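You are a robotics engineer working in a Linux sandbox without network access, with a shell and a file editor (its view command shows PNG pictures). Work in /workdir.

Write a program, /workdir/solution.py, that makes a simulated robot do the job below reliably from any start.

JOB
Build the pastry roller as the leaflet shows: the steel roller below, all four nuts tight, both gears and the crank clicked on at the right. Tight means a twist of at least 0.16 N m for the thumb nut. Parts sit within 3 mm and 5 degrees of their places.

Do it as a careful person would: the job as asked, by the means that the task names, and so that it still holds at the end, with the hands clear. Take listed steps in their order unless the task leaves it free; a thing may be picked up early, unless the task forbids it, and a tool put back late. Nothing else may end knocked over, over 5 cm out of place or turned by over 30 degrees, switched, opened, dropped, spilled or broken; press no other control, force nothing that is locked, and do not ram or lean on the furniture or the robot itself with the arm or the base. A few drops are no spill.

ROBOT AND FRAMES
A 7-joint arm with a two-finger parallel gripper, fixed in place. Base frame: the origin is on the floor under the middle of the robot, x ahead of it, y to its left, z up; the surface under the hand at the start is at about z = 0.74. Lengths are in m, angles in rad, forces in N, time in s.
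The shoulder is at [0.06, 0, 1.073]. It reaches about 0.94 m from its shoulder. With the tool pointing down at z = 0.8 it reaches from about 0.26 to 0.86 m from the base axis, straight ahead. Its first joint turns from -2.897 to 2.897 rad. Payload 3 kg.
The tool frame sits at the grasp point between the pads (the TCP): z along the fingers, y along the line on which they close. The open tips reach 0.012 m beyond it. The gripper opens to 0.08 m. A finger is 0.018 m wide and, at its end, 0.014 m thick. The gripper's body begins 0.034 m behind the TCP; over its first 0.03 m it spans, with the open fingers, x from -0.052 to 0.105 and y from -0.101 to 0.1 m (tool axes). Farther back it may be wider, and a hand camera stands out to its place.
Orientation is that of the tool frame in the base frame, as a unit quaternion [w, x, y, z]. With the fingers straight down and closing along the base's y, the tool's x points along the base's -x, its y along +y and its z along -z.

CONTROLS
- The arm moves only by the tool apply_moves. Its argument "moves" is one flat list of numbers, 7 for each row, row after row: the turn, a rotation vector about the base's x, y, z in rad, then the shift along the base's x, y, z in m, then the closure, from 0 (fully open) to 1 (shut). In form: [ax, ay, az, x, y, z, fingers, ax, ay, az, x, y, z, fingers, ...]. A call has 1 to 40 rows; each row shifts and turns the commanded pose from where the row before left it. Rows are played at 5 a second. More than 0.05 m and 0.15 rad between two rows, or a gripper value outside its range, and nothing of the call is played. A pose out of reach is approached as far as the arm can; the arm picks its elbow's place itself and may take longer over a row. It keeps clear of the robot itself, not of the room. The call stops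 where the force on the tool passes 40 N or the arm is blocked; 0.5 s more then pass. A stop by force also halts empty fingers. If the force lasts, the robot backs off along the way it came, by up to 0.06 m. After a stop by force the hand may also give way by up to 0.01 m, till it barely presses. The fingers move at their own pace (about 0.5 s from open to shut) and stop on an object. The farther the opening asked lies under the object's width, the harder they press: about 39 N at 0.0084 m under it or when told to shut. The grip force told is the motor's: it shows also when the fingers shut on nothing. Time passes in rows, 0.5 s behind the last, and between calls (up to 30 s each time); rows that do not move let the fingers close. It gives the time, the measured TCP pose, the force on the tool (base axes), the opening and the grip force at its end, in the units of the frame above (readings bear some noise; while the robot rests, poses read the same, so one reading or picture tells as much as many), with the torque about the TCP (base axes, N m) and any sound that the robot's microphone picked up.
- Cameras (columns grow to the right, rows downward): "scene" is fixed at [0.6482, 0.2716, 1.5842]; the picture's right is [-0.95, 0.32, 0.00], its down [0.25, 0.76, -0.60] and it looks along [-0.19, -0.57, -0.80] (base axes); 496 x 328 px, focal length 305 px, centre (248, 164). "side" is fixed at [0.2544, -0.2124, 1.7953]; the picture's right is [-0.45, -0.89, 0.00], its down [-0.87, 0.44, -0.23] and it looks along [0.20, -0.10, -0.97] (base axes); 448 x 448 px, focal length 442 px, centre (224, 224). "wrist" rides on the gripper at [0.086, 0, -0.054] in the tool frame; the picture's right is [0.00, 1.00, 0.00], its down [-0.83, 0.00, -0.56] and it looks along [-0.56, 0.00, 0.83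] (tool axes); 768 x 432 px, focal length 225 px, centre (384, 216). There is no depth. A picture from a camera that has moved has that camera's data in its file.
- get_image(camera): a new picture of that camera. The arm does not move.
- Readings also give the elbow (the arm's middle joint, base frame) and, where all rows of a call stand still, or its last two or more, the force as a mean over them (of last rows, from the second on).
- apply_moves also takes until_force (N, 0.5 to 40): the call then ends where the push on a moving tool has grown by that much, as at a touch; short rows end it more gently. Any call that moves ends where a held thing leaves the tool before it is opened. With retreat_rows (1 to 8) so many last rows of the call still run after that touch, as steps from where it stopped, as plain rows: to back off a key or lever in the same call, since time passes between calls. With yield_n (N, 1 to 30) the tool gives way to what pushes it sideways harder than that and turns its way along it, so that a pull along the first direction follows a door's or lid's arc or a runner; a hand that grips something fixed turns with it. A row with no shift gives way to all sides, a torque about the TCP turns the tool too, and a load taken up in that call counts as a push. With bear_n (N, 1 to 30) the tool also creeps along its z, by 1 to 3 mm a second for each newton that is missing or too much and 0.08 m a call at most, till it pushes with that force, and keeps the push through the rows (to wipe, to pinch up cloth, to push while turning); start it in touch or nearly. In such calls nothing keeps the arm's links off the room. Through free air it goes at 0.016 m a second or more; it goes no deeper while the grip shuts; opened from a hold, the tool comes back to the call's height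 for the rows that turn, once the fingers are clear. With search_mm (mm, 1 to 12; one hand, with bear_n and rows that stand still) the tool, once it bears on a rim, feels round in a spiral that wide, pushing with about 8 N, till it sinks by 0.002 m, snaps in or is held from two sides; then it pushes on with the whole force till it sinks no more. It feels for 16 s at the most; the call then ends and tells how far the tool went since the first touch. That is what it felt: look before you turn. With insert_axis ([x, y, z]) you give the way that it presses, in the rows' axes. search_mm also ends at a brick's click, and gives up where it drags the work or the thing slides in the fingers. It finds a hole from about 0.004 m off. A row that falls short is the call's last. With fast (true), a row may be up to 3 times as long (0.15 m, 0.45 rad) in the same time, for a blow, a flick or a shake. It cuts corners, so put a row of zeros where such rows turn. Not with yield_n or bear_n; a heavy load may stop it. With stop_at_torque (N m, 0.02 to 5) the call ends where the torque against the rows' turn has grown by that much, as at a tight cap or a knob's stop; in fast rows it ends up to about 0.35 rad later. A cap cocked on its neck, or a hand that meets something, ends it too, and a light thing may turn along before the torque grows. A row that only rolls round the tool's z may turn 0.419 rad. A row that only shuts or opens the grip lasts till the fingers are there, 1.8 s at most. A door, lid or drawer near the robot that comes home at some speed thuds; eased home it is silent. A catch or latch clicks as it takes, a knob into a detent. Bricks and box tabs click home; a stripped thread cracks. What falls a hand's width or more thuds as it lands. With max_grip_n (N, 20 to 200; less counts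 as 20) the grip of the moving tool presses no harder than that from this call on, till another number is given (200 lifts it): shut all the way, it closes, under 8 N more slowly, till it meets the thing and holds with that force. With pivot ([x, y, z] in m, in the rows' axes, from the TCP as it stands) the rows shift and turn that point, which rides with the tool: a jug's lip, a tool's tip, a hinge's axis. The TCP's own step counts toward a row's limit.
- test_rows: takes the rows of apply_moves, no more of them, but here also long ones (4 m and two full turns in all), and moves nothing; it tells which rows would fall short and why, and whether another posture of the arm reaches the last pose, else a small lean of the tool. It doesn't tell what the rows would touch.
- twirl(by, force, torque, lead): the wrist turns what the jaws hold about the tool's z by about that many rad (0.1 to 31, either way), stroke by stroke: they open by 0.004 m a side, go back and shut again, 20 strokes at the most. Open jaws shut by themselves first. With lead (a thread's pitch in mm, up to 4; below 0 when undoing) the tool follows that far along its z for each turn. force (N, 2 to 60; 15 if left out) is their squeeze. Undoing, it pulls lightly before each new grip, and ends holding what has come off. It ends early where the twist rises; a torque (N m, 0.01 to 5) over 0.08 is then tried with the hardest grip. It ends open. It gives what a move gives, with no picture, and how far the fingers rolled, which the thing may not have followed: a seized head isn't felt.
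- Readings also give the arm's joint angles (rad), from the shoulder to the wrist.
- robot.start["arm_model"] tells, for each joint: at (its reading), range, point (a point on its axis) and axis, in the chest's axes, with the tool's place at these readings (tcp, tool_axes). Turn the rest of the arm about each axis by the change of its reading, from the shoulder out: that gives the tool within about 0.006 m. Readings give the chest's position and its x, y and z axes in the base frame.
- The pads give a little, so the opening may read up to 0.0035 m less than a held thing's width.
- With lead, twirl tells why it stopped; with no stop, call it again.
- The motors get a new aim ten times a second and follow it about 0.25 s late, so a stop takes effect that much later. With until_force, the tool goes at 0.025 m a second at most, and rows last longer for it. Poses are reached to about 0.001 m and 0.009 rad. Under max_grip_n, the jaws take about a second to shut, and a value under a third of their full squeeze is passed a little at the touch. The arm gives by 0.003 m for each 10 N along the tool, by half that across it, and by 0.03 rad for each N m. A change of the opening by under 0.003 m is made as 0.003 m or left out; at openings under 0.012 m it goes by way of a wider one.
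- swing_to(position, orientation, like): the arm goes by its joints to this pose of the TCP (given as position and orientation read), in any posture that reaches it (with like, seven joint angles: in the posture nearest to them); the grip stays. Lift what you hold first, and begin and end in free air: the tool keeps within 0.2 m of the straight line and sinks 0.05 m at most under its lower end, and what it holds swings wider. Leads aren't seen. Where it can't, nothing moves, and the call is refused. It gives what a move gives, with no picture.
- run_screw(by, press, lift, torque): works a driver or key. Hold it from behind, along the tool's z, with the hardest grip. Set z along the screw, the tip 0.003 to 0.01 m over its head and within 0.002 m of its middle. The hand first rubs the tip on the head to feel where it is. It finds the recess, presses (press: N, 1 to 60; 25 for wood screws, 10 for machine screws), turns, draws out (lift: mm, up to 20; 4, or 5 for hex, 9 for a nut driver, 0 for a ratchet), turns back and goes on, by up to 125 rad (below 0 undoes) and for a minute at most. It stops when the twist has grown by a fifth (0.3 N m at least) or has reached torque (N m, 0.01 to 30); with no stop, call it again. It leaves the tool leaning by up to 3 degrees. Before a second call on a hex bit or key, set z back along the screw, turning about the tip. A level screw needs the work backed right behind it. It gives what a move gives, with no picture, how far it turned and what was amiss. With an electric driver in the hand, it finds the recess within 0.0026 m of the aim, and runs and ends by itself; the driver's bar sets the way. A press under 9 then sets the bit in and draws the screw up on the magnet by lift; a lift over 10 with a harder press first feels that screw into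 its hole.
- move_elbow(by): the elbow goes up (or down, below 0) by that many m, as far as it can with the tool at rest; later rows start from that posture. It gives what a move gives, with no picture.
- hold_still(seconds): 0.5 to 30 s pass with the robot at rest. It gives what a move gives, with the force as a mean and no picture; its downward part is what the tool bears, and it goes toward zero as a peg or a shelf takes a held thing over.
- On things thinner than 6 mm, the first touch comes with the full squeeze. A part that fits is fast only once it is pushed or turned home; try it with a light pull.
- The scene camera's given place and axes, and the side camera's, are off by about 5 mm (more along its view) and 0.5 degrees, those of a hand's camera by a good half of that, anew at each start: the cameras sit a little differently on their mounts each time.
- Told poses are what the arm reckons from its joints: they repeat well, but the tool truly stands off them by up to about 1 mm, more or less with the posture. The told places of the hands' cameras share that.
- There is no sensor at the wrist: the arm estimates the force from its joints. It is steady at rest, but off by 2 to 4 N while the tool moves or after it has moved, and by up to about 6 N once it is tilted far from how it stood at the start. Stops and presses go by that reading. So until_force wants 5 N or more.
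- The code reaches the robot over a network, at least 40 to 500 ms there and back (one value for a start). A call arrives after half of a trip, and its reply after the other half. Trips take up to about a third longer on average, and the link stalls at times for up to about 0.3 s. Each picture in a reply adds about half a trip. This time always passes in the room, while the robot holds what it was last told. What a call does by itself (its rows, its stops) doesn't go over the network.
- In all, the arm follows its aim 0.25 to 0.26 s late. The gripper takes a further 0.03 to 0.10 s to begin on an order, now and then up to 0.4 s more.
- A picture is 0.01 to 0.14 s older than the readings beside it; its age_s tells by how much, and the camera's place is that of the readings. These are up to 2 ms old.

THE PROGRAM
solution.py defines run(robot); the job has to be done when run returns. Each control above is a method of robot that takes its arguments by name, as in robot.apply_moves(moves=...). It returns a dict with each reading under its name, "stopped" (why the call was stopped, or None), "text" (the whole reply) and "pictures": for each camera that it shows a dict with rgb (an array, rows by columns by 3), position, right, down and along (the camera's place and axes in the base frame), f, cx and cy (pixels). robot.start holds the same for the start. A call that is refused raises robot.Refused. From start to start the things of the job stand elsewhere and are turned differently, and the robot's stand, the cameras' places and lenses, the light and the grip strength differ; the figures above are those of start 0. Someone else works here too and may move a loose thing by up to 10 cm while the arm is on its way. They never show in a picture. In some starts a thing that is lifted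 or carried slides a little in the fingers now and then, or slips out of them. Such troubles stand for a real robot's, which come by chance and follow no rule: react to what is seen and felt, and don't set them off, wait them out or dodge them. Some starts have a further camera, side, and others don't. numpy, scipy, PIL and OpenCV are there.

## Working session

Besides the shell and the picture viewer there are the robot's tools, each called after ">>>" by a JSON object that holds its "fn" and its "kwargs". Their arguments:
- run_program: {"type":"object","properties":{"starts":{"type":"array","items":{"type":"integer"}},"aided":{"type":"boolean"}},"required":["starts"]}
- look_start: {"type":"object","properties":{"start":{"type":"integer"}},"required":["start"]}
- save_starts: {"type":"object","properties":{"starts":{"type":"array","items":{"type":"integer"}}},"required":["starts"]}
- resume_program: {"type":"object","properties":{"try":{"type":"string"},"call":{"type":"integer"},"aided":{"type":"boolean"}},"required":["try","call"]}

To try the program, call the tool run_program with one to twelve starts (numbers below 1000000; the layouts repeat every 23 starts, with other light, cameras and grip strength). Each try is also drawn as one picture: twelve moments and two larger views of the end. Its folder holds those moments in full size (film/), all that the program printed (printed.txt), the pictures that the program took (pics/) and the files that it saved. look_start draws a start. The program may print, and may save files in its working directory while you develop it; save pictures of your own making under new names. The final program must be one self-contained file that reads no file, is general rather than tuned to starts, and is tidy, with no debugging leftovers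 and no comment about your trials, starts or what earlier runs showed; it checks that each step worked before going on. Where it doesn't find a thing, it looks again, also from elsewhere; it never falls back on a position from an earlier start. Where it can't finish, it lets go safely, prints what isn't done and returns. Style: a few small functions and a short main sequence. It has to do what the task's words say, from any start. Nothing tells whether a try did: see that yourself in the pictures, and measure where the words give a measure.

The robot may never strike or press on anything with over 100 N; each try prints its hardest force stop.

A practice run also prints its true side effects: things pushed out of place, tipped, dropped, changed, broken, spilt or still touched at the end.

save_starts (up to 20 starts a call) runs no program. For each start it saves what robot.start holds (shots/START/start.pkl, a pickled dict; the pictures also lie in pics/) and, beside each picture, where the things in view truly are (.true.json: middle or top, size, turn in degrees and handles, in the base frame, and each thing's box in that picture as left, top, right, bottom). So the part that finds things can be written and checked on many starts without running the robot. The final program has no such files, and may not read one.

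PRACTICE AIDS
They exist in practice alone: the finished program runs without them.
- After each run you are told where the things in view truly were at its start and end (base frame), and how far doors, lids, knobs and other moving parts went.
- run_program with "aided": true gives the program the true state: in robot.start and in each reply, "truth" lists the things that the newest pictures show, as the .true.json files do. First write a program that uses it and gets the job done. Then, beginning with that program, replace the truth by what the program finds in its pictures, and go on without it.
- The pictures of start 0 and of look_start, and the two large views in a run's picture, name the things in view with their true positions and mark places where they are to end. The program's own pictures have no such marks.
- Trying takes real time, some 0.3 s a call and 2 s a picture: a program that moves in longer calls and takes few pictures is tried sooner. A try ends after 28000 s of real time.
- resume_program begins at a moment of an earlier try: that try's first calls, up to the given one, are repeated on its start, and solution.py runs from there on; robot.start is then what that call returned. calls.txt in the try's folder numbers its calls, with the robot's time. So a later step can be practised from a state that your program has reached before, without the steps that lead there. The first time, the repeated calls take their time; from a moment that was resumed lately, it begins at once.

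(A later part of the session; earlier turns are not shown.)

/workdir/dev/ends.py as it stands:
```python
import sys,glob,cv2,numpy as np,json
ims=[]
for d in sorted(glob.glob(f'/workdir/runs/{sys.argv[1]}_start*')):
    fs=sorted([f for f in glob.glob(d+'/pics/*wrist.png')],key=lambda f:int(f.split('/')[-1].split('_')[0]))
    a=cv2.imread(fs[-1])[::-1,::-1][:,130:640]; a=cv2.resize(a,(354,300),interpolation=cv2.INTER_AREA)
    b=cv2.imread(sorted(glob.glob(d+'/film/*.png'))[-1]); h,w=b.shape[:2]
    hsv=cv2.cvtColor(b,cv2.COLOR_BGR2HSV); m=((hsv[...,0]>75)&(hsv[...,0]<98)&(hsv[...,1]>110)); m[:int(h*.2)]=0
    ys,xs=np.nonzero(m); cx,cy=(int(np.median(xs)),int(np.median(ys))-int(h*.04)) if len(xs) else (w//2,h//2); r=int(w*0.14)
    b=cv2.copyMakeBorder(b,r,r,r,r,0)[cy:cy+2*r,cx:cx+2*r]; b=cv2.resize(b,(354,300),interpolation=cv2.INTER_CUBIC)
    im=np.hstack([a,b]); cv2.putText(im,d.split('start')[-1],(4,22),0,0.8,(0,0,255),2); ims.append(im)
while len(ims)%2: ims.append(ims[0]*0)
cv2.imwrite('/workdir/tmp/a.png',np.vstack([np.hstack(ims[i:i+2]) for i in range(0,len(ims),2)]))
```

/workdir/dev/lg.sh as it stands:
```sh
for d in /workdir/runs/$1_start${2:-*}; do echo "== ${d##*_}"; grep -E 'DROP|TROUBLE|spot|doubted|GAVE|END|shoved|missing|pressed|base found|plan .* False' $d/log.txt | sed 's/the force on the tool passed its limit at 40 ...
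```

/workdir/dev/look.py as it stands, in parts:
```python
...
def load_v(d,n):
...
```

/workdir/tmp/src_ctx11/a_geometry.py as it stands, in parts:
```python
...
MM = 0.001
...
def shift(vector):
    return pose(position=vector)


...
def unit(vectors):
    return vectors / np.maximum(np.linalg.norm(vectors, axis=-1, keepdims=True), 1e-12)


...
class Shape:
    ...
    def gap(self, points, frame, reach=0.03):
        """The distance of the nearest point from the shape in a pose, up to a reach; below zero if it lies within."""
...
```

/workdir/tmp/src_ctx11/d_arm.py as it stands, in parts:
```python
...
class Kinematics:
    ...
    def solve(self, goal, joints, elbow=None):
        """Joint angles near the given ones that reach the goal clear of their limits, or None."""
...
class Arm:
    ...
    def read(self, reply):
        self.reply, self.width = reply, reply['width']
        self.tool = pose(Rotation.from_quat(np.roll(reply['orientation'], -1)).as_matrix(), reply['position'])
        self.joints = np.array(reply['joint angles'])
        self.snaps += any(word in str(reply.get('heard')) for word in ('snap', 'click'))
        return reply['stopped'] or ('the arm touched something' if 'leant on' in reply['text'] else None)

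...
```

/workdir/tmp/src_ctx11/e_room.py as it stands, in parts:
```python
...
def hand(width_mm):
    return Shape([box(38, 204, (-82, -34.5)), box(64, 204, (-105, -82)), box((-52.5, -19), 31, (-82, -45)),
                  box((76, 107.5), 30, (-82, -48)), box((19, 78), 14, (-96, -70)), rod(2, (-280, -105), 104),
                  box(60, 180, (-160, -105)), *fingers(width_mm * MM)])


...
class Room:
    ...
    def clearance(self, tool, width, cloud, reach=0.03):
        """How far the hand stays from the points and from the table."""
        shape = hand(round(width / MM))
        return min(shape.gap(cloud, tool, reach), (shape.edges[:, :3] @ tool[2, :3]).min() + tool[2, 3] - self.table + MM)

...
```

>>> {"fn": "run_program", "kwargs": {"starts": [158,162,163,170,173,175,176,179], "aided": true}}

```text
start 158: the program ran to its end; ended at 1571 s after 659 calls; force stops 0; side effects: none; picture: runs/046_start158/film.png
truly, at the start (base frame, m): roller base middle [0.429, 0.4, 0.826], turned -40.0 degrees; bottom bearing middle [0.164, 0.515, 0.751], turned -69.0 degrees; bottom bearing middle [0.266, 0.48, 0.751], turned -38.0 degrees; double bearing middle [0.325, 0.562, 0.761], turned 134.0 degrees; double bearing middle [0.249, 0.744, 0.761], turned 142.0 degrees; bearing cover middle [0.34, 0.658, 0.752], turned -44.0 degrees; bearing cover middle [0.241, 0.626, 0.752], turned -25.0 degrees; steel roller middle [0.268, 0.247, 0.768], turned -133.0 degrees; wooden roller middle [0.309, 0.307, 0.768], turned -133.0 degrees; feed table middle [0.074, 0.605, 0.792], turned -42.0 degrees; cross bar middle [0.073, 0.399, 0.756], turned -51.0 degrees; cross bar middle [0.114, 0.432, 0.756], turned -51.0 degrees; yellow gear middle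 [0.543, 0.002, 0.768], turned -160.0 degrees; blue gear middle [0.56, -0.047, 0.768], turned -160.0 degrees; thumb nut middle [0.517, 0.125, 0.748], turned 125.0 degrees; thumb nut middle [0.425, 0.086, 0.748], turned 159.0 degrees
truly, at the end (base frame, m): roller base middle [0.429, 0.4, 0.826], turned -40.0 degrees; bottom bearing middle [0.365, 0.457, 0.813], turned 140.0 degrees; bottom bearing middle [0.496, 0.347, 0.813], turned 140.0 degrees; double bearing middle [0.496, 0.348, 0.845], turned 140.0 degrees; double bearing middle [0.366, 0.457, 0.845], turned 140.0 degrees; bearing cover middle [0.496, 0.348, 0.877], turned -40.0 degrees; bearing cover middle [0.366, 0.457, 0.877], turned -40.0 degrees; steel roller middle [0.446, 0.389, 0.824], turned -130.0 degrees; wooden roller middle [0.437, 0.397, 0.865], turned -130.0 degrees; feed table middle [0.398, 0.361, 0.806], turned -40.0 degrees; cross bar middle [0.412, 0.379, 0.893], turned -40.0 degrees; cross bar middle [0.45, 0.425, 0.893], turned -40.0 degrees; yellow gear middle [0.51, 0.335, 0.824], turned -130.0 degrees; blue gear middle [0.51, 0.336, 0.865], turned -130.0 degrees; thumb nut middle [0.347, 0.433, 0.907], turned -174.0 degrees; thumb nut middle [0.516, 0.371, 0.906], turned -120.0 degrees
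bottom bearing: the bottom bearing is not as it was
done

start 162: the program ran to its end; ended at 1439 s after 680 calls; force stops 0; side effects: none; picture: runs/046_start162/film.png
truly, at the start (base frame, m): roller base middle [0.408, 0.51, 0.826], turned -44.0 degrees; bottom bearing middle [0.27, 0.64, 0.751], turned -32.0 degrees; bottom bearing middle [0.382, 0.709, 0.751], turned 52.0 degrees; double bearing middle [0.337, 0.633, 0.761], turned -40.0 degrees; double bearing middle [0.558, 0.537, 0.761], turned 44.0 degrees; bearing cover middle [0.088, 0.698, 0.752], turned -159.0 degrees; bearing cover middle [0.283, 0.772, 0.752], turned 86.0 degrees; steel roller middle [0.248, 0.389, 0.768], turned -144.0 degrees; wooden roller middle [0.299, 0.441, 0.768], turned -144.0 degrees; feed table middle [0.209, 0.867, 0.762], turned -137.0 degrees; cross bar middle [0.036, 0.592, 0.756], turned -47.0 degrees; cross bar middle [0.074, 0.628, 0.756], turned -47.0 degrees; yellow gear middle [0.498, 0.153, 0.768], turned -130.0 degrees; blue gear middle [0.539, 0.12, 0.768], turned -130.0 degrees; thumb nut middle [0.408, 0.338, 0.748], turned 36.0 degrees; thumb nut middle [0.421, 0.233, 0.748], turned 159.0 degrees
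truly, at the end (base frame, m): roller base middle [0.408, 0.51, 0.826], turned -44.0 degrees; bottom bearing middle [0.348, 0.571, 0.813], turned -44.0 degrees; bottom bearing middle [0.471, 0.453, 0.813], turned -44.0 degrees; double bearing middle [0.348, 0.571, 0.845], turned -44.0 degrees; double bearing middle [0.471, 0.453, 0.845], turned 137.0 degrees; bearing cover middle [0.348, 0.571, 0.877], turned 136.0 degrees; bearing cover middle [0.471, 0.453, 0.877], turned -43.0 degrees; steel roller middle [0.424, 0.498, 0.824], turned -134.0 degrees; wooden roller middle [0.415, 0.507, 0.865], turned -134.0 degrees; feed table middle [0.374, 0.474, 0.806], turned -44.0 degrees; cross bar middle [0.389, 0.49, 0.893], turned -44.0 degrees; cross bar middle [0.431, 0.533, 0.893], turned -44.0 degrees; yellow gear middle [0.485, 0.44, 0.824], turned -134.0 degrees; blue gear middle [0.485, 0.44, 0.865], turned -134.0 degrees; thumb nut middle [0.451, 0.431, 0.907], turned 80.0 degrees; thumb nut middle [0.492, 0.474, 0.906], turned -146.0 degrees
done

start 163: the program ran to its end; ended at 2084 s after 889 calls; force stops 0; side effects: none; picture: runs/046_start163/film.png
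truly, at the start (base frame, m): roller base middle [0.502, 0.13, 0.826], turned -90.0 degrees; bottom bearing middle [0.587, 0.444, 0.751], turned 7.0 degrees; bottom bearing middle [0.544, 0.321, 0.751], turned -180.0 degrees; double bearing middle [0.701, 0.377, 0.761], turned 149.0 degrees; double bearing middle [0.628, 0.183, 0.761], turned -177.0 degrees; bearing cover middle [0.347, 0.561, 0.752], turned 92.0 degrees; bearing cover middle [0.485, 0.4, 0.752], turned -81.0 degrees; steel roller middle [0.316, 0.124, 0.768], turned -178.0 degrees; wooden roller middle [0.388, 0.139, 0.768], turned -178.0 degrees; feed table middle [0.396, 0.558, 0.77], turned 69.0 degrees; cross bar middle [0.298, 0.384, 0.756], turned -97.0 degrees; cross bar middle [0.349, 0.378, 0.756], turned -97.0 degrees; yellow gear middle [0.345, -0.191, 0.768], turned 180.0 degrees; blue gear middle [0.345, -0.243, 0.768], turned 180.0 degrees; thumb nut middle [0.445, -0.091, 0.748], turned 98.0 degrees; thumb nut middle [0.37, -0.031, 0.748], turned 117.0 degrees
truly, at the end (base frame, m): roller base middle [0.522, 0.153, 0.826], turned -83.0 degrees; bottom bearing middle [0.514, 0.239, 0.813], turned -83.0 degrees; bottom bearing middle [0.535, 0.069, 0.813], turned 97.0 degrees; double bearing middle [0.514, 0.239, 0.845], turned 97.0 degrees; double bearing middle [0.535, 0.069, 0.845], turned 97.0 degrees; bearing cover middle [0.535, 0.069, 0.877], turned -83.0 degrees; bearing cover middle [0.514, 0.239, 0.877], turned -83.0 degrees; steel roller middle [0.527, 0.134, 0.824], turned -173.0 degrees; wooden roller middle [0.525, 0.146, 0.865], turned -173.0 degrees; feed table middle [0.472, 0.147, 0.806], turned -83.0 degrees; cross bar middle [0.495, 0.151, 0.893], turned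 -83.0 degrees; cross bar middle [0.554, 0.157, 0.893], turned -83.0 degrees; yellow gear middle [0.538, 0.051, 0.824], turned -173.0 degrees; blue gear middle [0.538, 0.051, 0.865], turned -173.0 degrees; thumb nut middle [0.485, 0.234, 0.906], turned 161.0 degrees; thumb nut middle [0.564, 0.073, 0.907], turned 166.0 degrees
bottom bearing: the bottom bearing is not as it was
thumb nut: the grip on the thumb nut failed
thumb nut: the grip on the thumb nut failed
thumb nut: the arm was stopped: stopped in row 3: the force on the tool changed by as much as was asked; the commanded pose now lies on the row's line, as far along as the tool got
thumb nut: the arm was stopped: stopped in row 5: the force on the tool changed by as much as was asked; the commanded pose now lies on the row's line, as far along as the tool got
done

start 170: the program ran to its end; ended at 1675 s after 712 calls; force stops 0; side effects: none; picture: runs/046_start170/film.png
truly, at the start (base frame, m): roller base middle [0.333, 0.449, 0.826], turned 129.0 degrees; bottom bearing middle [0.194, 0.625, 0.751], turned -58.0 degrees; bottom bearing middle [0.324, 0.653, 0.751], turned 49.0 degrees; double bearing middle [0.231, 0.752, 0.761], turned 89.0 degrees; double bearing middle [0.119, 0.786, 0.761], turned 150.0 degrees; bearing cover middle [0.11, 0.626, 0.752], turned 165.0 degrees; bearing cover middle [0.107, 0.401, 0.752], turned 150.0 degrees; steel roller middle [0.207, 0.284, 0.768], turned -142.0 degrees; wooden roller middle [0.256, 0.339, 0.768], turned -142.0 degrees; feed table middle [-0.033, 0.67, 0.757], turned -87.0 degrees; cross bar middle [-0.021, 0.504, 0.756], turned -50.0 degrees; cross bar middle [0.02, 0.538, 0.756], turned -50.0 degrees; yellow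 gear middle [0.522, 0.124, 0.768], turned -157.0 degrees; blue gear middle [0.542, 0.076, 0.768], turned -157.0 degrees; thumb nut middle [0.317, 0.182, 0.748], turned 126.0 degrees; thumb nut middle [0.409, 0.158, 0.748], turned 101.0 degrees
truly, at the end (base frame, m): roller base middle [0.333, 0.449, 0.826], turned 129.0 degrees; bottom bearing middle [0.385, 0.381, 0.813], turned 129.0 degrees; bottom bearing middle [0.277, 0.513, 0.813], turned 129.0 degrees; double bearing middle [0.385, 0.38, 0.845], turned -51.0 degrees; double bearing middle [0.277, 0.513, 0.845], turned -51.0 degrees; bearing cover middle [0.385, 0.38, 0.877], turned 129.0 degrees; bearing cover middle [0.277, 0.513, 0.877], turned 129.0 degrees; steel roller middle [0.319, 0.462, 0.824], turned 39.0 degrees; wooden roller middle [0.326, 0.453, 0.865], turned 39.0 degrees; feed table middle [0.372, 0.48, 0.806], turned -50.0 degrees; cross bar middle [0.354, 0.466, 0.893], turned -51.0 degrees; cross bar middle [0.307, 0.428, 0.893], turned -51.0 degrees; yellow gear middle [0.266, 0.527, 0.824], turned 39.0 degrees; blue gear middle [0.266, 0.527, 0.865], turned 39.0 degrees; thumb nut middle [0.254, 0.494, 0.907], turned 19.0 degrees; thumb nut middle [0.361, 0.362, 0.907], turned 166.0 degrees
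bottom bearing: the bottom bearing slipped out
bottom bearing: the bottom bearing does not sit well in the hand
done

start 173: the program ran to its end; ended at 1972 s after 818 calls; force stops 0; side effects: none; picture: runs/046_start173/film.png
truly, at the start (base frame, m): roller base middle [0.384, 0.384, 0.826], turned 134.0 degrees; bottom bearing middle [0.122, 0.314, 0.751], turned -143.0 degrees; bottom bearing middle [0.449, 0.493, 0.751], turned -120.0 degrees; double bearing middle [0.247, 0.47, 0.761], turned -36.0 degrees; double bearing middle [0.39, 0.575, 0.761], turned 6.0 degrees; bearing cover middle [0.149, 0.553, 0.752], turned -51.0 degrees; bearing cover middle [0.249, 0.6, 0.752], turned -13.0 degrees; steel roller middle [0.279, 0.213, 0.768], turned -138.0 degrees; wooden roller middle [0.324, 0.27, 0.768], turned -138.0 degrees; feed table middle [0.252, 0.775, 0.792], turned 97.0 degrees; cross bar middle [0.063, 0.436, 0.756], turned -46.0 degrees; cross bar middle [0.1, 0.472, 0.756], turned -46.0 degrees; yellow gear middle [0.621, 0.071, 0.768], turned -152.0 degrees; blue gear middle [0.646, 0.026, 0.768], turned -152.0 degrees; thumb nut middle [0.477, 0.057, 0.748], turned 51.0 degrees; thumb nut middle [0.436, 0.09, 0.748], turned 39.0 degrees
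truly, at the end (base frame, m): roller base middle [0.383, 0.383, 0.826], turned 134.0 degrees; bottom bearing middle [0.441, 0.32, 0.813], turned 134.0 degrees; bottom bearing middle [0.322, 0.443, 0.813], turned 134.0 degrees; double bearing middle [0.323, 0.442, 0.845], turned 134.0 degrees; double bearing middle [0.441, 0.32, 0.845], turned -46.0 degrees; bearing cover middle [0.441, 0.32, 0.877], turned -46.0 degrees; bearing cover middle [0.323, 0.442, 0.877], turned 134.0 degrees; steel roller middle [0.368, 0.395, 0.824], turned 44.0 degrees; wooden roller middle [0.377, 0.387, 0.865], turned 44.0 degrees; feed table middle [0.42, 0.418, 0.806], turned 134.0 degrees; cross bar middle [0.404, 0.402, 0.893], turned -46.0 degrees; cross bar middle [0.36, 0.36, 0.893], turned -46.0 degrees; yellow gear middle [0.309, 0.456, 0.824], turned 44.0 degrees; blue gear middle [0.31, 0.456, 0.865], turned 44.0 degrees; thumb nut middle [0.418, 0.299, 0.907], turned 94.0 degrees; thumb nut middle [0.301, 0.422, 0.907], turned 111.0 degrees
bearing cover: the bearing cover slipped out
crank: the crank slipped out
done

start 175: the program ran to its end; ended at 1749 s after 677 calls; force stops 0; side effects: none; picture: runs/046_start175/film.png
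truly, at the start (base frame, m): roller base middle [0.404, 0.447, 0.826], turned -45.0 degrees; bottom bearing middle [0.195, 0.545, 0.751], turned -176.0 degrees; bottom bearing middle [0.58, 0.446, 0.751], turned -98.0 degrees; double bearing middle [0.478, 0.551, 0.761], turned 13.0 degrees; double bearing middle [0.072, 0.667, 0.761], turned 52.0 degrees; bearing cover middle [0.276, 0.605, 0.752], turned -18.0 degrees; bearing cover middle [0.319, 0.694, 0.752], turned -175.0 degrees; steel roller middle [0.252, 0.315, 0.768], turned -139.0 degrees; wooden roller middle [0.298, 0.372, 0.768], turned -139.0 degrees; feed table middle [0.275, 0.779, 0.766], turned -81.0 degrees; cross bar middle [0.065, 0.496, 0.756], turned -37.0 degrees; cross bar middle [0.097, 0.537, 0.756], turned -37.0 degrees; yellow gear middle [0.625, 0.108, 0.768], turned -118.0 degrees; blue gear middle [0.671, 0.084, 0.768], turned -118.0 degrees; thumb nut middle [0.375, 0.175, 0.748], turned -147.0 degrees; thumb nut middle [0.448, 0.183, 0.748], turned 42.0 degrees
truly, at the end (base frame, m): roller base middle [0.404, 0.447, 0.826], turned -45.0 degrees; bottom bearing middle [0.346, 0.51, 0.813], turned 135.0 degrees; bottom bearing middle [0.466, 0.389, 0.813], turned 135.0 degrees; double bearing middle [0.466, 0.389, 0.845], turned -45.0 degrees; double bearing middle [0.346, 0.51, 0.845], turned -45.0 degrees; bearing cover middle [0.466, 0.389, 0.877], turned -45.0 degrees; bearing cover middle [0.345, 0.509, 0.877], turned 135.0 degrees; steel roller middle [0.42, 0.435, 0.824], turned -135.0 degrees; wooden roller middle [0.411, 0.444, 0.865], turned -135.0 degrees; feed table middle [0.369, 0.411, 0.806], turned -45.0 degrees; cross bar middle [0.385, 0.427, 0.893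], turned -45.0 degrees; cross bar middle [0.427, 0.47, 0.893], turned -45.0 degrees; yellow gear middle [0.479, 0.375, 0.824], turned -135.0 degrees; blue gear middle [0.479, 0.375, 0.865], turned -135.0 degrees; thumb nut middle [0.488, 0.41, 0.907], turned -83.0 degrees; thumb nut middle [0.445, 0.368, 0.906], turned 112.0 degrees
done

start 176: the program ran to its end; ended at 1491 s after 713 calls; force stops 0; side effects: none; picture: runs/046_start176/film.png
truly, at the start (base frame, m): roller base middle [0.411, 0.641, 0.826], turned -1.0 degrees; bottom bearing middle [0.02, 0.803, 0.751], turned -82.0 degrees; bottom bearing middle [0.319, 0.535, 0.751], turned -101.0 degrees; double bearing middle [0.215, 0.6, 0.761], turned -67.0 degrees; double bearing middle [0.262, 0.693, 0.761], turned 2.0 degrees; bearing cover middle [-0.073, 0.512, 0.752], turned 62.0 degrees; bearing cover middle [0.111, 0.674, 0.752], turned 39.0 degrees; steel roller middle [0.37, 0.389, 0.768], turned -91.0 degrees; wooden roller middle [0.359, 0.461, 0.768], turned -91.0 degrees; feed table middle [-0.026, 0.656, 0.792], turned -5.0 degrees; cross bar middle [0.106, 0.442, 0.756], turned 30.0 degrees; cross bar middle [0.08, 0.487, 0.756], turned 30.0 degrees; yellow gear middle [0.649, 0.435, 0.768], turned -88.0 degrees; blue gear middle [0.701, 0.436, 0.768], turned -88.0 degrees; thumb nut middle [0.555, 0.394, 0.748], turned -153.0 degrees; thumb nut middle [0.553, 0.46, 0.748], turned -69.0 degrees
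truly, at the end (base frame, m): roller base middle [0.413, 0.638, 0.826], turned -3.0 degrees; bottom bearing middle [0.327, 0.646, 0.813], turned -3.0 degrees; bottom bearing middle [0.498, 0.636, 0.813], turned 177.0 degrees; double bearing middle [0.327, 0.646, 0.845], turned -3.0 degrees; double bearing middle [0.498, 0.636, 0.845], turned -3.0 degrees; bearing cover middle [0.498, 0.636, 0.877], turned -3.0 degrees; bearing cover middle [0.327, 0.646, 0.877], turned -3.0 degrees; steel roller middle [0.432, 0.64, 0.824], turned -93.0 degrees; wooden roller middle [0.42, 0.641, 0.865], turned -93.0 degrees; feed table middle [0.41, 0.588, 0.806], turned -3.0 degrees; cross bar middle [0.411, 0.611, 0.893], turned -4.0 degrees; cross bar middle [0.414, 0.671, 0.893], turned -3.0 degrees; yellow gear middle [0.516, 0.635, 0.824], turned -93.0 degrees; blue gear middle [0.516, 0.635, 0.865], turned 87.0 degrees; thumb nut middle [0.33, 0.675, 0.906], turned -51.0 degrees; thumb nut middle [0.496, 0.606, 0.907], turned 7.0 degrees
bottom bearing: the bottom bearing is not as it was
done

start 179: the program ran to its end; ended at 1618 s after 652 calls; force stops 0; side effects: none; picture: runs/046_start179/film.png
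truly, at the start (base frame, m): roller base middle [0.404, 0.484, 0.826], turned 136.0 degrees; bottom bearing middle [0.217, 0.544, 0.751], turned -47.0 degrees; bottom bearing middle [0.317, 0.611, 0.751], turned -31.0 degrees; double bearing middle [0.212, 0.451, 0.761], turned 154.0 degrees; double bearing middle [0.277, 0.654, 0.761], turned -41.0 degrees; bearing cover middle [0.163, 0.579, 0.752], turned -45.0 degrees; bearing cover middle [0.262, 0.717, 0.752], turned -19.0 degrees; steel roller middle [0.277, 0.289, 0.768], turned -137.0 degrees; wooden roller middle [0.321, 0.347, 0.768], turned -136.0 degrees; feed table middle [0.248, 0.833, 0.792], turned -160.0 degrees; cross bar middle [0.042, 0.516, 0.756], turned -49.0 degrees; cross bar middle [0.081, 0.551, 0.756], turned -49.0 degrees; yellow gear middle [0.606, 0.139, 0.768], turned -105.0 degrees; blue gear middle [0.656, 0.126, 0.768], turned -105.0 degrees; thumb nut middle [0.505, 0.175, 0.748], turned 119.0 degrees; thumb nut middle [0.411, 0.174, 0.748], turned -122.0 degrees
truly, at the end (base frame, m): roller base middle [0.402, 0.483, 0.826], turned 137.0 degrees; bottom bearing middle [0.462, 0.422, 0.813], turned -43.0 degrees; bottom bearing middle [0.337, 0.539, 0.813], turned -43.0 degrees; double bearing middle [0.462, 0.423, 0.845], turned 137.0 degrees; double bearing middle [0.337, 0.539, 0.845], turned -43.0 degrees; bearing cover middle [0.337, 0.538, 0.877], turned -43.0 degrees; bearing cover middle [0.462, 0.423, 0.877], turned -43.0 degrees; steel roller middle [0.385, 0.494, 0.824], turned 47.0 degrees; wooden roller middle [0.394, 0.486, 0.865], turned 47.0 degrees; feed table middle [0.436, 0.52, 0.806], turned -43.0 degrees; cross bar middle [0.42, 0.502, 0.893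], turned -43.0 degrees; cross bar middle [0.379, 0.459, 0.893], turned -43.0 degrees; yellow gear middle [0.324, 0.551, 0.824], turned 47.0 degrees; blue gear middle [0.324, 0.551, 0.865], turned 47.0 degrees; thumb nut middle [0.441, 0.401, 0.906], turned 162.0 degrees; thumb nut middle [0.317, 0.517, 0.906], turned -55.0 degrees
crank: the crank slipped out
done
```

```bash
cd /workdir; sh dev/lg.sh 046 '*' 130; python3 dev/ends.py 046
```

```text
== start158
#51 missing [] yaw err [0] [-0.1 -0.2 0. -2.8 -4.3 -7. ] 
#57 T bottom is not as it was [1]
#83 spot bottom 0.81 [23. 51. 75.] [0. 0. 1.] err 1 [2]
#96 spot bottom 0.8 [23. 51. 75.] [ 0. -0. 1.] err 1 [3]
#164 plan wooden roller False 3.4 [178.  0. 23.  0.  0.  0.] 
#582 pressed 0.8 False [6.1, -3.0, -0.2] 1 [114]
#659 END [131]
== start162
#95 spot feed table 0.68 [23. 84. 77.] [-0.  1.  0.2] err 1 [1]
#108 spot thumb nut 0.75 [54. 37. 75.] [0. 0. 1.] err 139 [2]
#108 missing [] yaw err [0] [ 0. -0.1 0.3 -2.5 -1.8 -3.5] 
#173 plan wooden roller False 2.1 [180.  0.  0.  0.  0.  0.] 
#605 pressed 0.8 False [4.3, -4.7, -1.3] 1 [113]
#680 END [129]
== start163
#87 spot thumb nut 0.75 [37. -3. 75.] [-0. -0. 1.] err 1 [1]
#100 spot feed table 0.74 [37. 57. 79.] [ 0. -0.8 0.5] err 1 [2]
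#113 spot cover 0.5 [42. 15. 75.] [-1.  0.1 0.1] err 258 [3]
#113 missing [] yaw err [0] [ 0.1 0.2 0.1 -3.3 2.2 8.4] 
#141 T bottom is not as it was [10]
#167 spot bottom 0.78 [46. 29. 75.] [-0. -0. 1.] err 1 [11]
#180 spot bottom 0.78 [46. 30. 75.] [0. 0. 1.] err 0 [12]
#299 shoved [ 0.2 0. -0.1] [-2.7, -1.4, -2.9] None 
#314 spot wooden roller 0.88 [34. 5. 77.] [0. 0. 1.] err 1 [43]
#314 doubted thumb nut 
#314 doubted cover 
#314 plan wooden roller False 10.4 [ -0. -150.  -0.  26.  0.  3.] 
#677 T grip on the thumb nut failed [102]
#706 spot thumb nut 0.81 [37. -3. 75.] [-0. 0. 1.] err 1 [103]
#713 T grip on the thumb nut failed [104]
#716 T arm was stopped: stopped in row 3: the force on the tool changed by as much as was asked; the commanded pose now lies on th
#719 T arm was stopped: stopped in row 5: the force on the tool changed by as much as was asked; the commanded pose now lies on th
#746 base found 0.76 [ -0.1 -0.1  6.7 -22.4 20.9  0.1] 
#759 spot thumb nut 0.83 [37. -3. 75.] [-0. 0. 1.] err 1 [107]
#889 END [136]
== start170
#81 missing [] yaw err [0] [ 0.1 -0.2 0.1 -1.6 2.9 4.5] 
#92 T bottom slipped out [2]
#117 spot bottom 0.64 [40. 43. 77.] [ 0.1 -0. -1. ] err 1 [3]
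#140 plan bottom False 5.5 [ 24. 24. -88.  0. 33. -6.] 
#169 T bottom does not sit well in the hand [13]
#662 pressed 1.2 False [-4.2, 7.8, 0.1] 1 [115]
#712 END [129]
== start173
#81 missing [] yaw err [0] [ 0.1 0. -0.2 2.5 0.8 2.2] 
#137 plan wooden roller False 1.6 [180.  0.  0.  0.  0.  0.] 
#277 T cover slipped out [47]
#341 spot cover 0.51 [43. 51. 77.] [-0.5 0.8 -0.1] err 36 [48]
#354 spot cover 0.7 [44. 53. 75.] [ 1. -0. 0.] err 0 [49]
#376 plan cover False 4.0 [ 69. -69. -69.  8. 33.  0.] 
#391 plan cover False 3.8 [76. 58. 58. -8. 15. 0.] 
#718 pressed 1.2 False [-6.9, 4.7, -1.4] 1 [121]
#754 T crank slipped out [130]
#780 spot crank 0.67 [67. 17. 75.] [ 0. 1. -0.] err 999 [131]
#793 spot crank 0.61 [67. 17. 75.] [ 0. 1. -0.] err 999 [132]
#818 END [139]
== start175
#97 spot feed table 0.69 [30. 79. 78.] [-0.2 0.9 0.4] err 1 [1]
#97 missing [] yaw err [0] [-0.1 0.5 0. -0.4 1.1 -3.5] 
#175 plan wooden roller False 2.4 [180.  0.  0.  0.  0.  0.] 
#190 plan feed table False 4.0 [-69. -69. -69. 56. -18. 50.] 
#611 pressed 0.8 False [7.0, -5.8, -2.3] 1 [114]
#677 END [130]
== start176
#69 missing [] yaw err [0] [ 0.1 -0. -0.1 1.6 -0.8 -3. ] 
#98 T bottom is not as it was [7]
#126 spot bottom 0.79 [26. 51. 75.] [ 0. -0. 1.] err 1 [8]
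#139 spot bottom 0.8 [26. 51. 75.] [0. 0. 1.] err 1 [9]
#602 pressed 4.2 False [3.7, 0.0, 0.6] 1 [111]
#604 plan blue gear False 1.3 [ 0. 180.  0.  0.  0.  5.] 
#655 plan crank False 4.1 [ 80. -80. 62. 12.  7.  0.] 
#713 END [131]
== start179
#80 missing [] yaw err [0] [ 0.3 -0.2 0.  1.6 0.7 -2.6] 
#553 pressed 1.2 False [-4.3, 3.1, -0.5] 1 [109]
#589 T crank slipped out [118]
#614 spot crank 0.68 [73. 36. 75.] [ 0. 1. -0.] err 999 [119]
#627 spot crank 0.67 [73. 36. 75.] [0. 1. 0.] err 999 [120]
#652 END [127]
```

View /workdir/tmp/a.png

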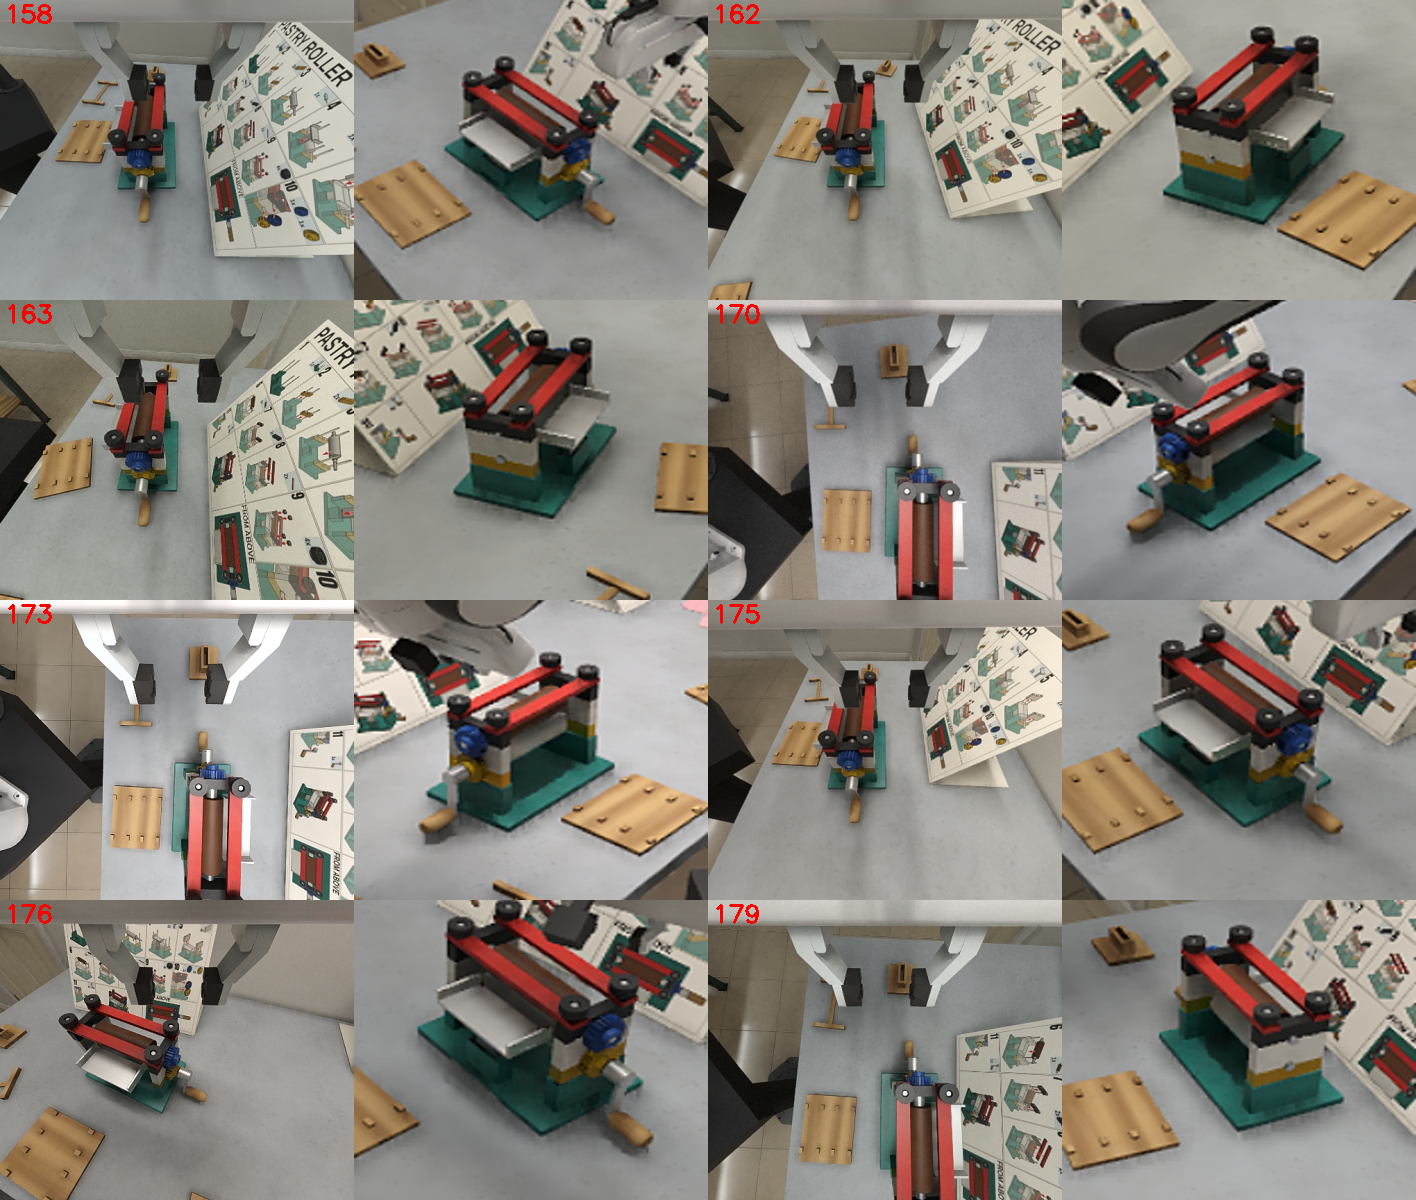

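```bash
cd /workdir && grep -nE '^#(6[6-9][0-9]|7[0-6][0-9]) ' runs/046_start163/log.txt | cut -c1-150; sed -n '668,678p;706,724p' runs/046_start163/calls.log | sed -E "s/\| orientation[^|]*//; s/\| torque[^|]*//; s/\| joint angles.*//; s/'like.*\} \|/|/" | cut -c1-260; python3 dev/look.py 046_start163:102 046_start163:103 046_start163:104 046_start163:105 046_start163:106
```

```text
219:#660 twirl None 14.992 5.1 4.2 
220:#662 twirl None 14.992 2.1 0.9 
221:#664 twirl the twist at the wrist rose to the torque asked for 7.243 0.7 1.1 
222:#666 inspect 0.74 [ 0.4 -0.4 -0.  0.2 -1.  0.6] [101]
223:#666 TRUE [-169.9  0.3  -0.6] 
224:#666 SEAT 14 thumb nut cpu 507 wall 1527 rss 359 
225:#666 plan thumb nut True 5.5 [ -0. -170.  -0.  0.  0.  9.] 
226:#674 relook 0.76 [-0. -0.  0.1 -0.8 0.1 -0.1] 
227:#675 grip stopped in row 6: the force on the tool changed by as much as was asked; the commanded pose now lies on the row's line, as far along as 
228:#677 TROUBLE the grip on the thumb nut failed [102]
229:#693 base 0.76 0.77 [ 0. -0.1 -0.6 0. ] [ 0. -0.1 -0.5 0. ] 
230:#706 spot thumb nut 0.81 [37. -3. 75.] [-0. 0. 1.] err 1 [103]
231:#706 plan thumb nut True 6.4 [ -0. -170.  -0.  0.  0.  9.] 
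232:#710 relook 0.73 [-0. -0.  0.1 -0.8 1.1 -0. ] 
233:#711 grip stopped in row 5: the force on the tool changed by as much as was asked; the commanded pose now lies on the row's line, as far along as 
234:#713 TROUBLE the grip on the thumb nut failed [104]
235:#716 TROUBLE the arm was stopped: stopped in row 3: the force on the tool changed by as much as was asked; the commanded pose now lies on the row'
236:#719 TROUBLE the arm was stopped: stopped in row 5: the force on the tool changed by as much as was asked; the commanded pose now lies on the row'
237:#733 base 0.18 0.19 [-0.  0.2 0.1 0. ] [ 0.9 -3.4 2.1 -0.4] 
238:#746 base found 0.76 [ -0.1 -0.1  6.7 -22.4 20.9  0.1] 
239:#759 spot thumb nut 0.83 [37. -3. 75.] [-0. 0. 1.] err 1 [107]
240:#759 plan thumb nut True 8.4 [ -0. -170.  -0.  0.  0.  9.] 
241:#763 relook 0.79 [ 0.  0.  0. -0.3 0.8 -0.1] 
242:#765 grip None -1.4 
243:#767 sight 0.52 0.84 [-0.1 0. -0.  0.6 -0.2 0.5] [108]
#668 swing_to {'position': [0.4971487107827479, 0.09112226947963413, 1.0509722581831364], | t: 1623.2 | position: [0.4976, 0.0914, 1.0506] | force: [-1.9, -0.7, 1.2] | width: 0.0384 | finger_force: 0.0 
#669 swing_to {'position': [0.521665901140871, 0.09654261278346965, 1.045893901338126], | t: 1624.8 | position: [0.5222, 0.0959, 1.0458] | force: [-1.3, 0.0, 0.0] | width: 0.0384 | finger_force: 0.1 
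#670 swing_to {'position': [0.5299843308749126, 0.06686682252906884, 1.0285722173817549], | t: 1626.4 | position: [0.53, 0.0672, 1.0288] | force: [-1.9, -0.4, 1.1] | width: 0.0384 | finger_force: 0.0 
#671 swing_to {'position': [0.5064337181869858, 0.018842488754268305, 0.9947609464638973], | t: 1628.1 | position: [0.507, 0.0187, 0.9944] | force: [-1.6, -1.0, -1.5] | width: 0.0384 | finger_force: 0.1 
#672 swing_to {'position': [0.4436782337140547, -0.024520966343949686, 0.9520226433851222], | t: 1629.7 | position: [0.4438, -0.0246, 0.9519] | force: [-2.6, -0.8, -0.4] | width: 0.0384 | finger_force: 0.1 
#673 apply_moves {'moves': '5 rows'} | t: 1631.5 | position: [0.3613, -0.0298, 0.8071] | force: [-2.8, 0.2, -0.8] | width: 0.0384 | finger_force: 0.1 
#674 get_image {'camera': 'wrist'} | taken
#675 apply_moves {'moves': '6 rows', 'until_force': 12} | t: 1634.8 | position: [0.3682, -0.0309, 0.7613] | force: [-2.1, -0.3, 1.7] | width: 0.0384 | finger_force: 0.0 
#676 apply_moves {'moves': '2 rows'} | t: 1635.9 | position: [0.3683, -0.0308, 0.7613] | force: [-2.2, 0.3, 1.1] | mean force: [-2.24, 0.37, 1.22] | width: 0.0384 | finger_force: 0.1 
#677 get_image {'camera': 'wrist'} | taken
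#678 apply_moves {'moves': '4 rows'} | t: 1637.8 | position: [0.36, -0.029, 0.8102] | force: [-3.4, -0.7, 0.2] | width: 0.0384 | finger_force: 0.0 
#706 get_image {'camera': 'wrist'} | taken
#707 apply_moves {'moves': '1 rows'} | t: 1679.9 | position: [0.3583, -0.0408, 0.9992] | force: [-2.9, 0.6, -1.1] | width: 0.0384 | finger_force: 0.0 
#708 swing_to {'position': [0.4682273236565164, -0.022894906545187332, 0.9147554577792144], | t: 1681.6 | position: [0.4684, -0.0228, 0.9146] | force: [-3.7, -0.3, -0.7] | width: 0.0384 | finger_force: 0.1 
#709 apply_moves {'moves': '15 rows', 'until_force': 18} | t: 1688.3 | position: [0.3709, -0.0226, 0.8069] | force: [-2.2, 0.2, 0.9] | width: 0.0384 | finger_force: 0.1 
#710 get_image {'camera': 'wrist'} | taken
#711 apply_moves {'moves': '5 rows', 'until_force': 12} | t: 1691.7 | position: [0.3687, -0.0302, 0.761] | force: [-4.4, 0.5, 0.8] | width: 0.0385 | finger_force: 0.4 
#712 apply_moves {'moves': '2 rows'} | t: 1692.8 | position: [0.3689, -0.0302, 0.7611] | force: [-4.1, 0.1, -0.2] | mean force: [-4.1, 0.19, -0.02] | width: 0.0385 | finger_force: 0.7 
#713 get_image {'camera': 'wrist'} | taken
#714 apply_moves {'moves': '4 rows'} | t: 1694.7 | position: [0.3735, 0.0111, 0.7603] | force: [-12.9, -23.8, 3.2] | width: 0.0381 | finger_force: 0.1 
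#715 apply_moves {'moves': '18 rows', 'until_force': 18} | t: 1696.5 | position: [0.3751, 0.0121, 0.7662] | force: [-3.8, -4.6, -2.8] | width: 0.0384 | finger_force: 0.1 
#716 get_image {'camera': 'wrist'} | taken
#717 apply_moves {'moves': '4 rows'} | t: 1698.4 | position: [0.3926, 0.0516, 0.7656] | force: [-11.1, -23.1, -2.8] | width: 0.0384 | finger_force: 0.1 
#718 apply_moves {'moves': '23 rows', 'until_force': 18} | t: 1701.2 | position: [0.3893, 0.0803, 0.7912] | force: [-3.3, -3.4, -1.8] | width: 0.0384 | finger_force: 0.1 
#719 get_image {'camera': 'wrist'} | taken
#720 apply_moves {'moves': '4 rows'} | t: 1703.1 | position: [0.3897, 0.0844, 0.8386] | force: [-6.9, -0.7, -3.3] | width: 0.0384 | finger_force: 0.0 
#721 apply_moves {'moves': '10 rows', 'until_force': 18} | t: 1707.7 | position: [0.3898, 0.0838, 0.9343] | force: [-3.2, -0.7, -1.9] | width: 0.0384 | finger_force: 0.0 
#722 swing_to {'position': [0.4544886625381181, 0.08647993602026857, 0.9766826093974826], | t: 1710.1 | position: [0.4546, 0.0864, 0.9763] | force: [-2.4, -1.4, -1.0] | width: 0.0384 | finger_force: 0.1 
#723 swing_to {'position': [0.5179009175910321, 0.06805527723191179, 1.0160651077680978], | t: 1712.5 | position: [0.5179, 0.0677, 1.0162] | force: [-3.5, 0.3, 1.2] | width: 0.0384 | finger_force: 0.0 
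#724 apply_moves {'moves': '1 rows'} | t: 1713.4 | position: [0.5176, 0.0678, 1.0162] | force: [-2.6, 1.1, 1.3] | width: 0.0384 | finger_force: 0.1 
```

View /workdir/tmp/a.png

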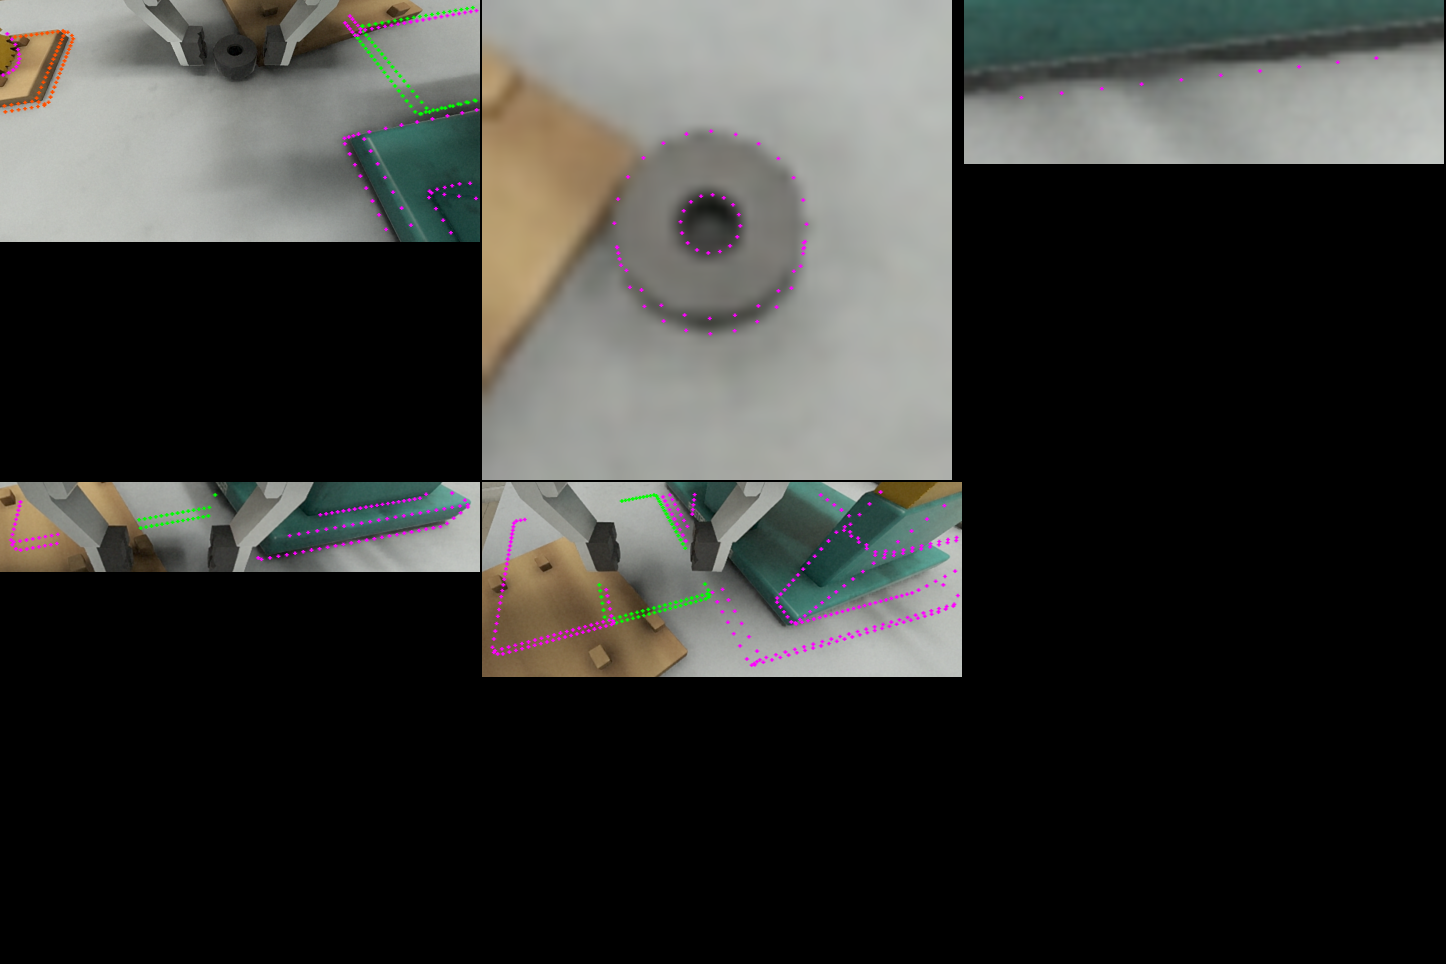

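```bash
cd /workdir && sed -n '709,714p' runs/046_start163/calls.log | grep -o 'joint angles[^|]*'; cat > tmp/t122.py <<'E'
exec(open('/workdir/dev/kit.py').read())
room,v,ex=load_v('/workdir/runs/046_start163',104)
arm,cloud=room.arm,room.cloud(); arm.opening=0.038
print(arm.joints, arm.model.limits.T)
back, inward = -arm.tool[:3, 2], unit((arm.model.shoulder - arm.tool[:3, 3]) * (1, 1, 0))
for way in [back, Z, unit(back + Z), unit(back * (1, 1, 0)), unit(Z + inward)]:
    poses = [shift(step * way) @ arm.tool for step in np.linspace(6 * MM, 0.05, 7)]
    print(way.round(2), arm.model.solve(poses[-1], arm.joints) is not None, [round(room.clearance(t,arm.opening,cloud)/MM,1) for t in poses])
for t in room.things: print(t.kind.name, round(hand(38).gap(t.skin,arm.tool)/MM,1))
E
OMP_NUM_THREADS=1 python3 tmp/t122.py; grep -nE '^#(2[0-9][0-9]|3[0-3][0-9]) (SEAT|plan|shov|TROUB|doub|spot)' runs/046_start163/log.txt | cut -c1-120; python3 dev/look.py 046_start163:3 046_start163:42 046_start163:43
```

```text
joint angles: [-0.113, 0.049, -0.035, 2.915, -0.759, 0.246, -0.819]
joint angles: [-0.052, 0.271, -0.178, 2.812, -1.143, 0.134, -0.499] 
joint angles: [-0.051, 0.271, -0.18, 2.812, -1.147, 0.134, -0.496]
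joint angles: [-0.056, 0.274, -0.058, 2.822, -0.955, 0.119, -0.52]
[-0.05  0.27 -0.18  2.81 -1.15  0.13 -0.5 ] [[-2.86 -1.73 -2.86  0.1  -2.86 -0.58 -3.65]
 [ 2.86  1.73  2.86  3.04  2.86  3.12  2.08]]
[0.03 0.17 0.99] False [np.float64(14.7), np.float64(20.2), np.float64(20.2), np.float64(20.2), np.float64(20.2), np.float64(20.2), np.float64(19.6)]
[0. 0. 1.] False [np.float64(14.8), np.float64(22.2), np.float64(23.7), np.float64(24.9), np.float64(26.1), np.float64(27.4), np.float64(28.1)]
[0.01 0.08 1.  ] False [np.float64(14.8), np.float64(21.3), np.float64(21.9), np.float64(22.6), np.float64(23.2), np.float64(23.8), np.float64(23.8)]
[0.17 0.99 0.  ] True [np.float64(8.8), np.float64(7.8), np.float64(0.8), np.float64(-5.3), np.float64(-8.7), np.float64(-10.6), np.float64(-12.7)]
[-0.7   0.07  0.71] False [np.float64(13.1), np.float64(18.3), np.float64(23.4), np.float64(28.6), np.float64(30.0), np.float64(30.0), np.float64(30.0)]
base 20.9
leaflet 30.0
holder 30.0
crank 30.0
blue gear 30.0
yellow gear 30.0
stand 30.0
stand 30.0
stand 30.0
stand 30.0
stand 30.0
stand 30.0
37:#202 SEAT 2 steel roller cpu 25 wall 98 rss 359 
38:#202 plan steel roller True 3.3 [178.  0. 23.  0.  0.  0.] 
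50:#223 SEAT 3 feed table cpu 29 wall 116 rss 359 
51:#223 plan feed table True 4.3 [127. 127.  0. 56. 18. 53.] 
63:#247 SEAT 4 double bearing cpu 35 wall 143 rss 359 
64:#247 plan double bearing True 1.2 [ 127. -127.  0.  0.  0.  16.] 
76:#270 SEAT 5 double bearing cpu 42 wall 174 rss 359 
77:#270 plan double bearing True 6.5 [127. 127.  0.  0.  0. 16.] 
89:#293 SEAT 6 wooden roller cpu 50 wall 212 rss 359 
90:#299 shoved [ 0.2 0. -0.1] [-2.7, -1.4, -2.9] None 
91:#314 spot wooden roller 0.88 [34. 5. 77.] [0. 0. 1.] err 1 [43]
92:#314 doubted thumb nut 
93:#314 doubted bearing cover 
94:#314 plan wooden roller False 10.4 [ -0. -150.  -0.  26.  0.  3.] 
```

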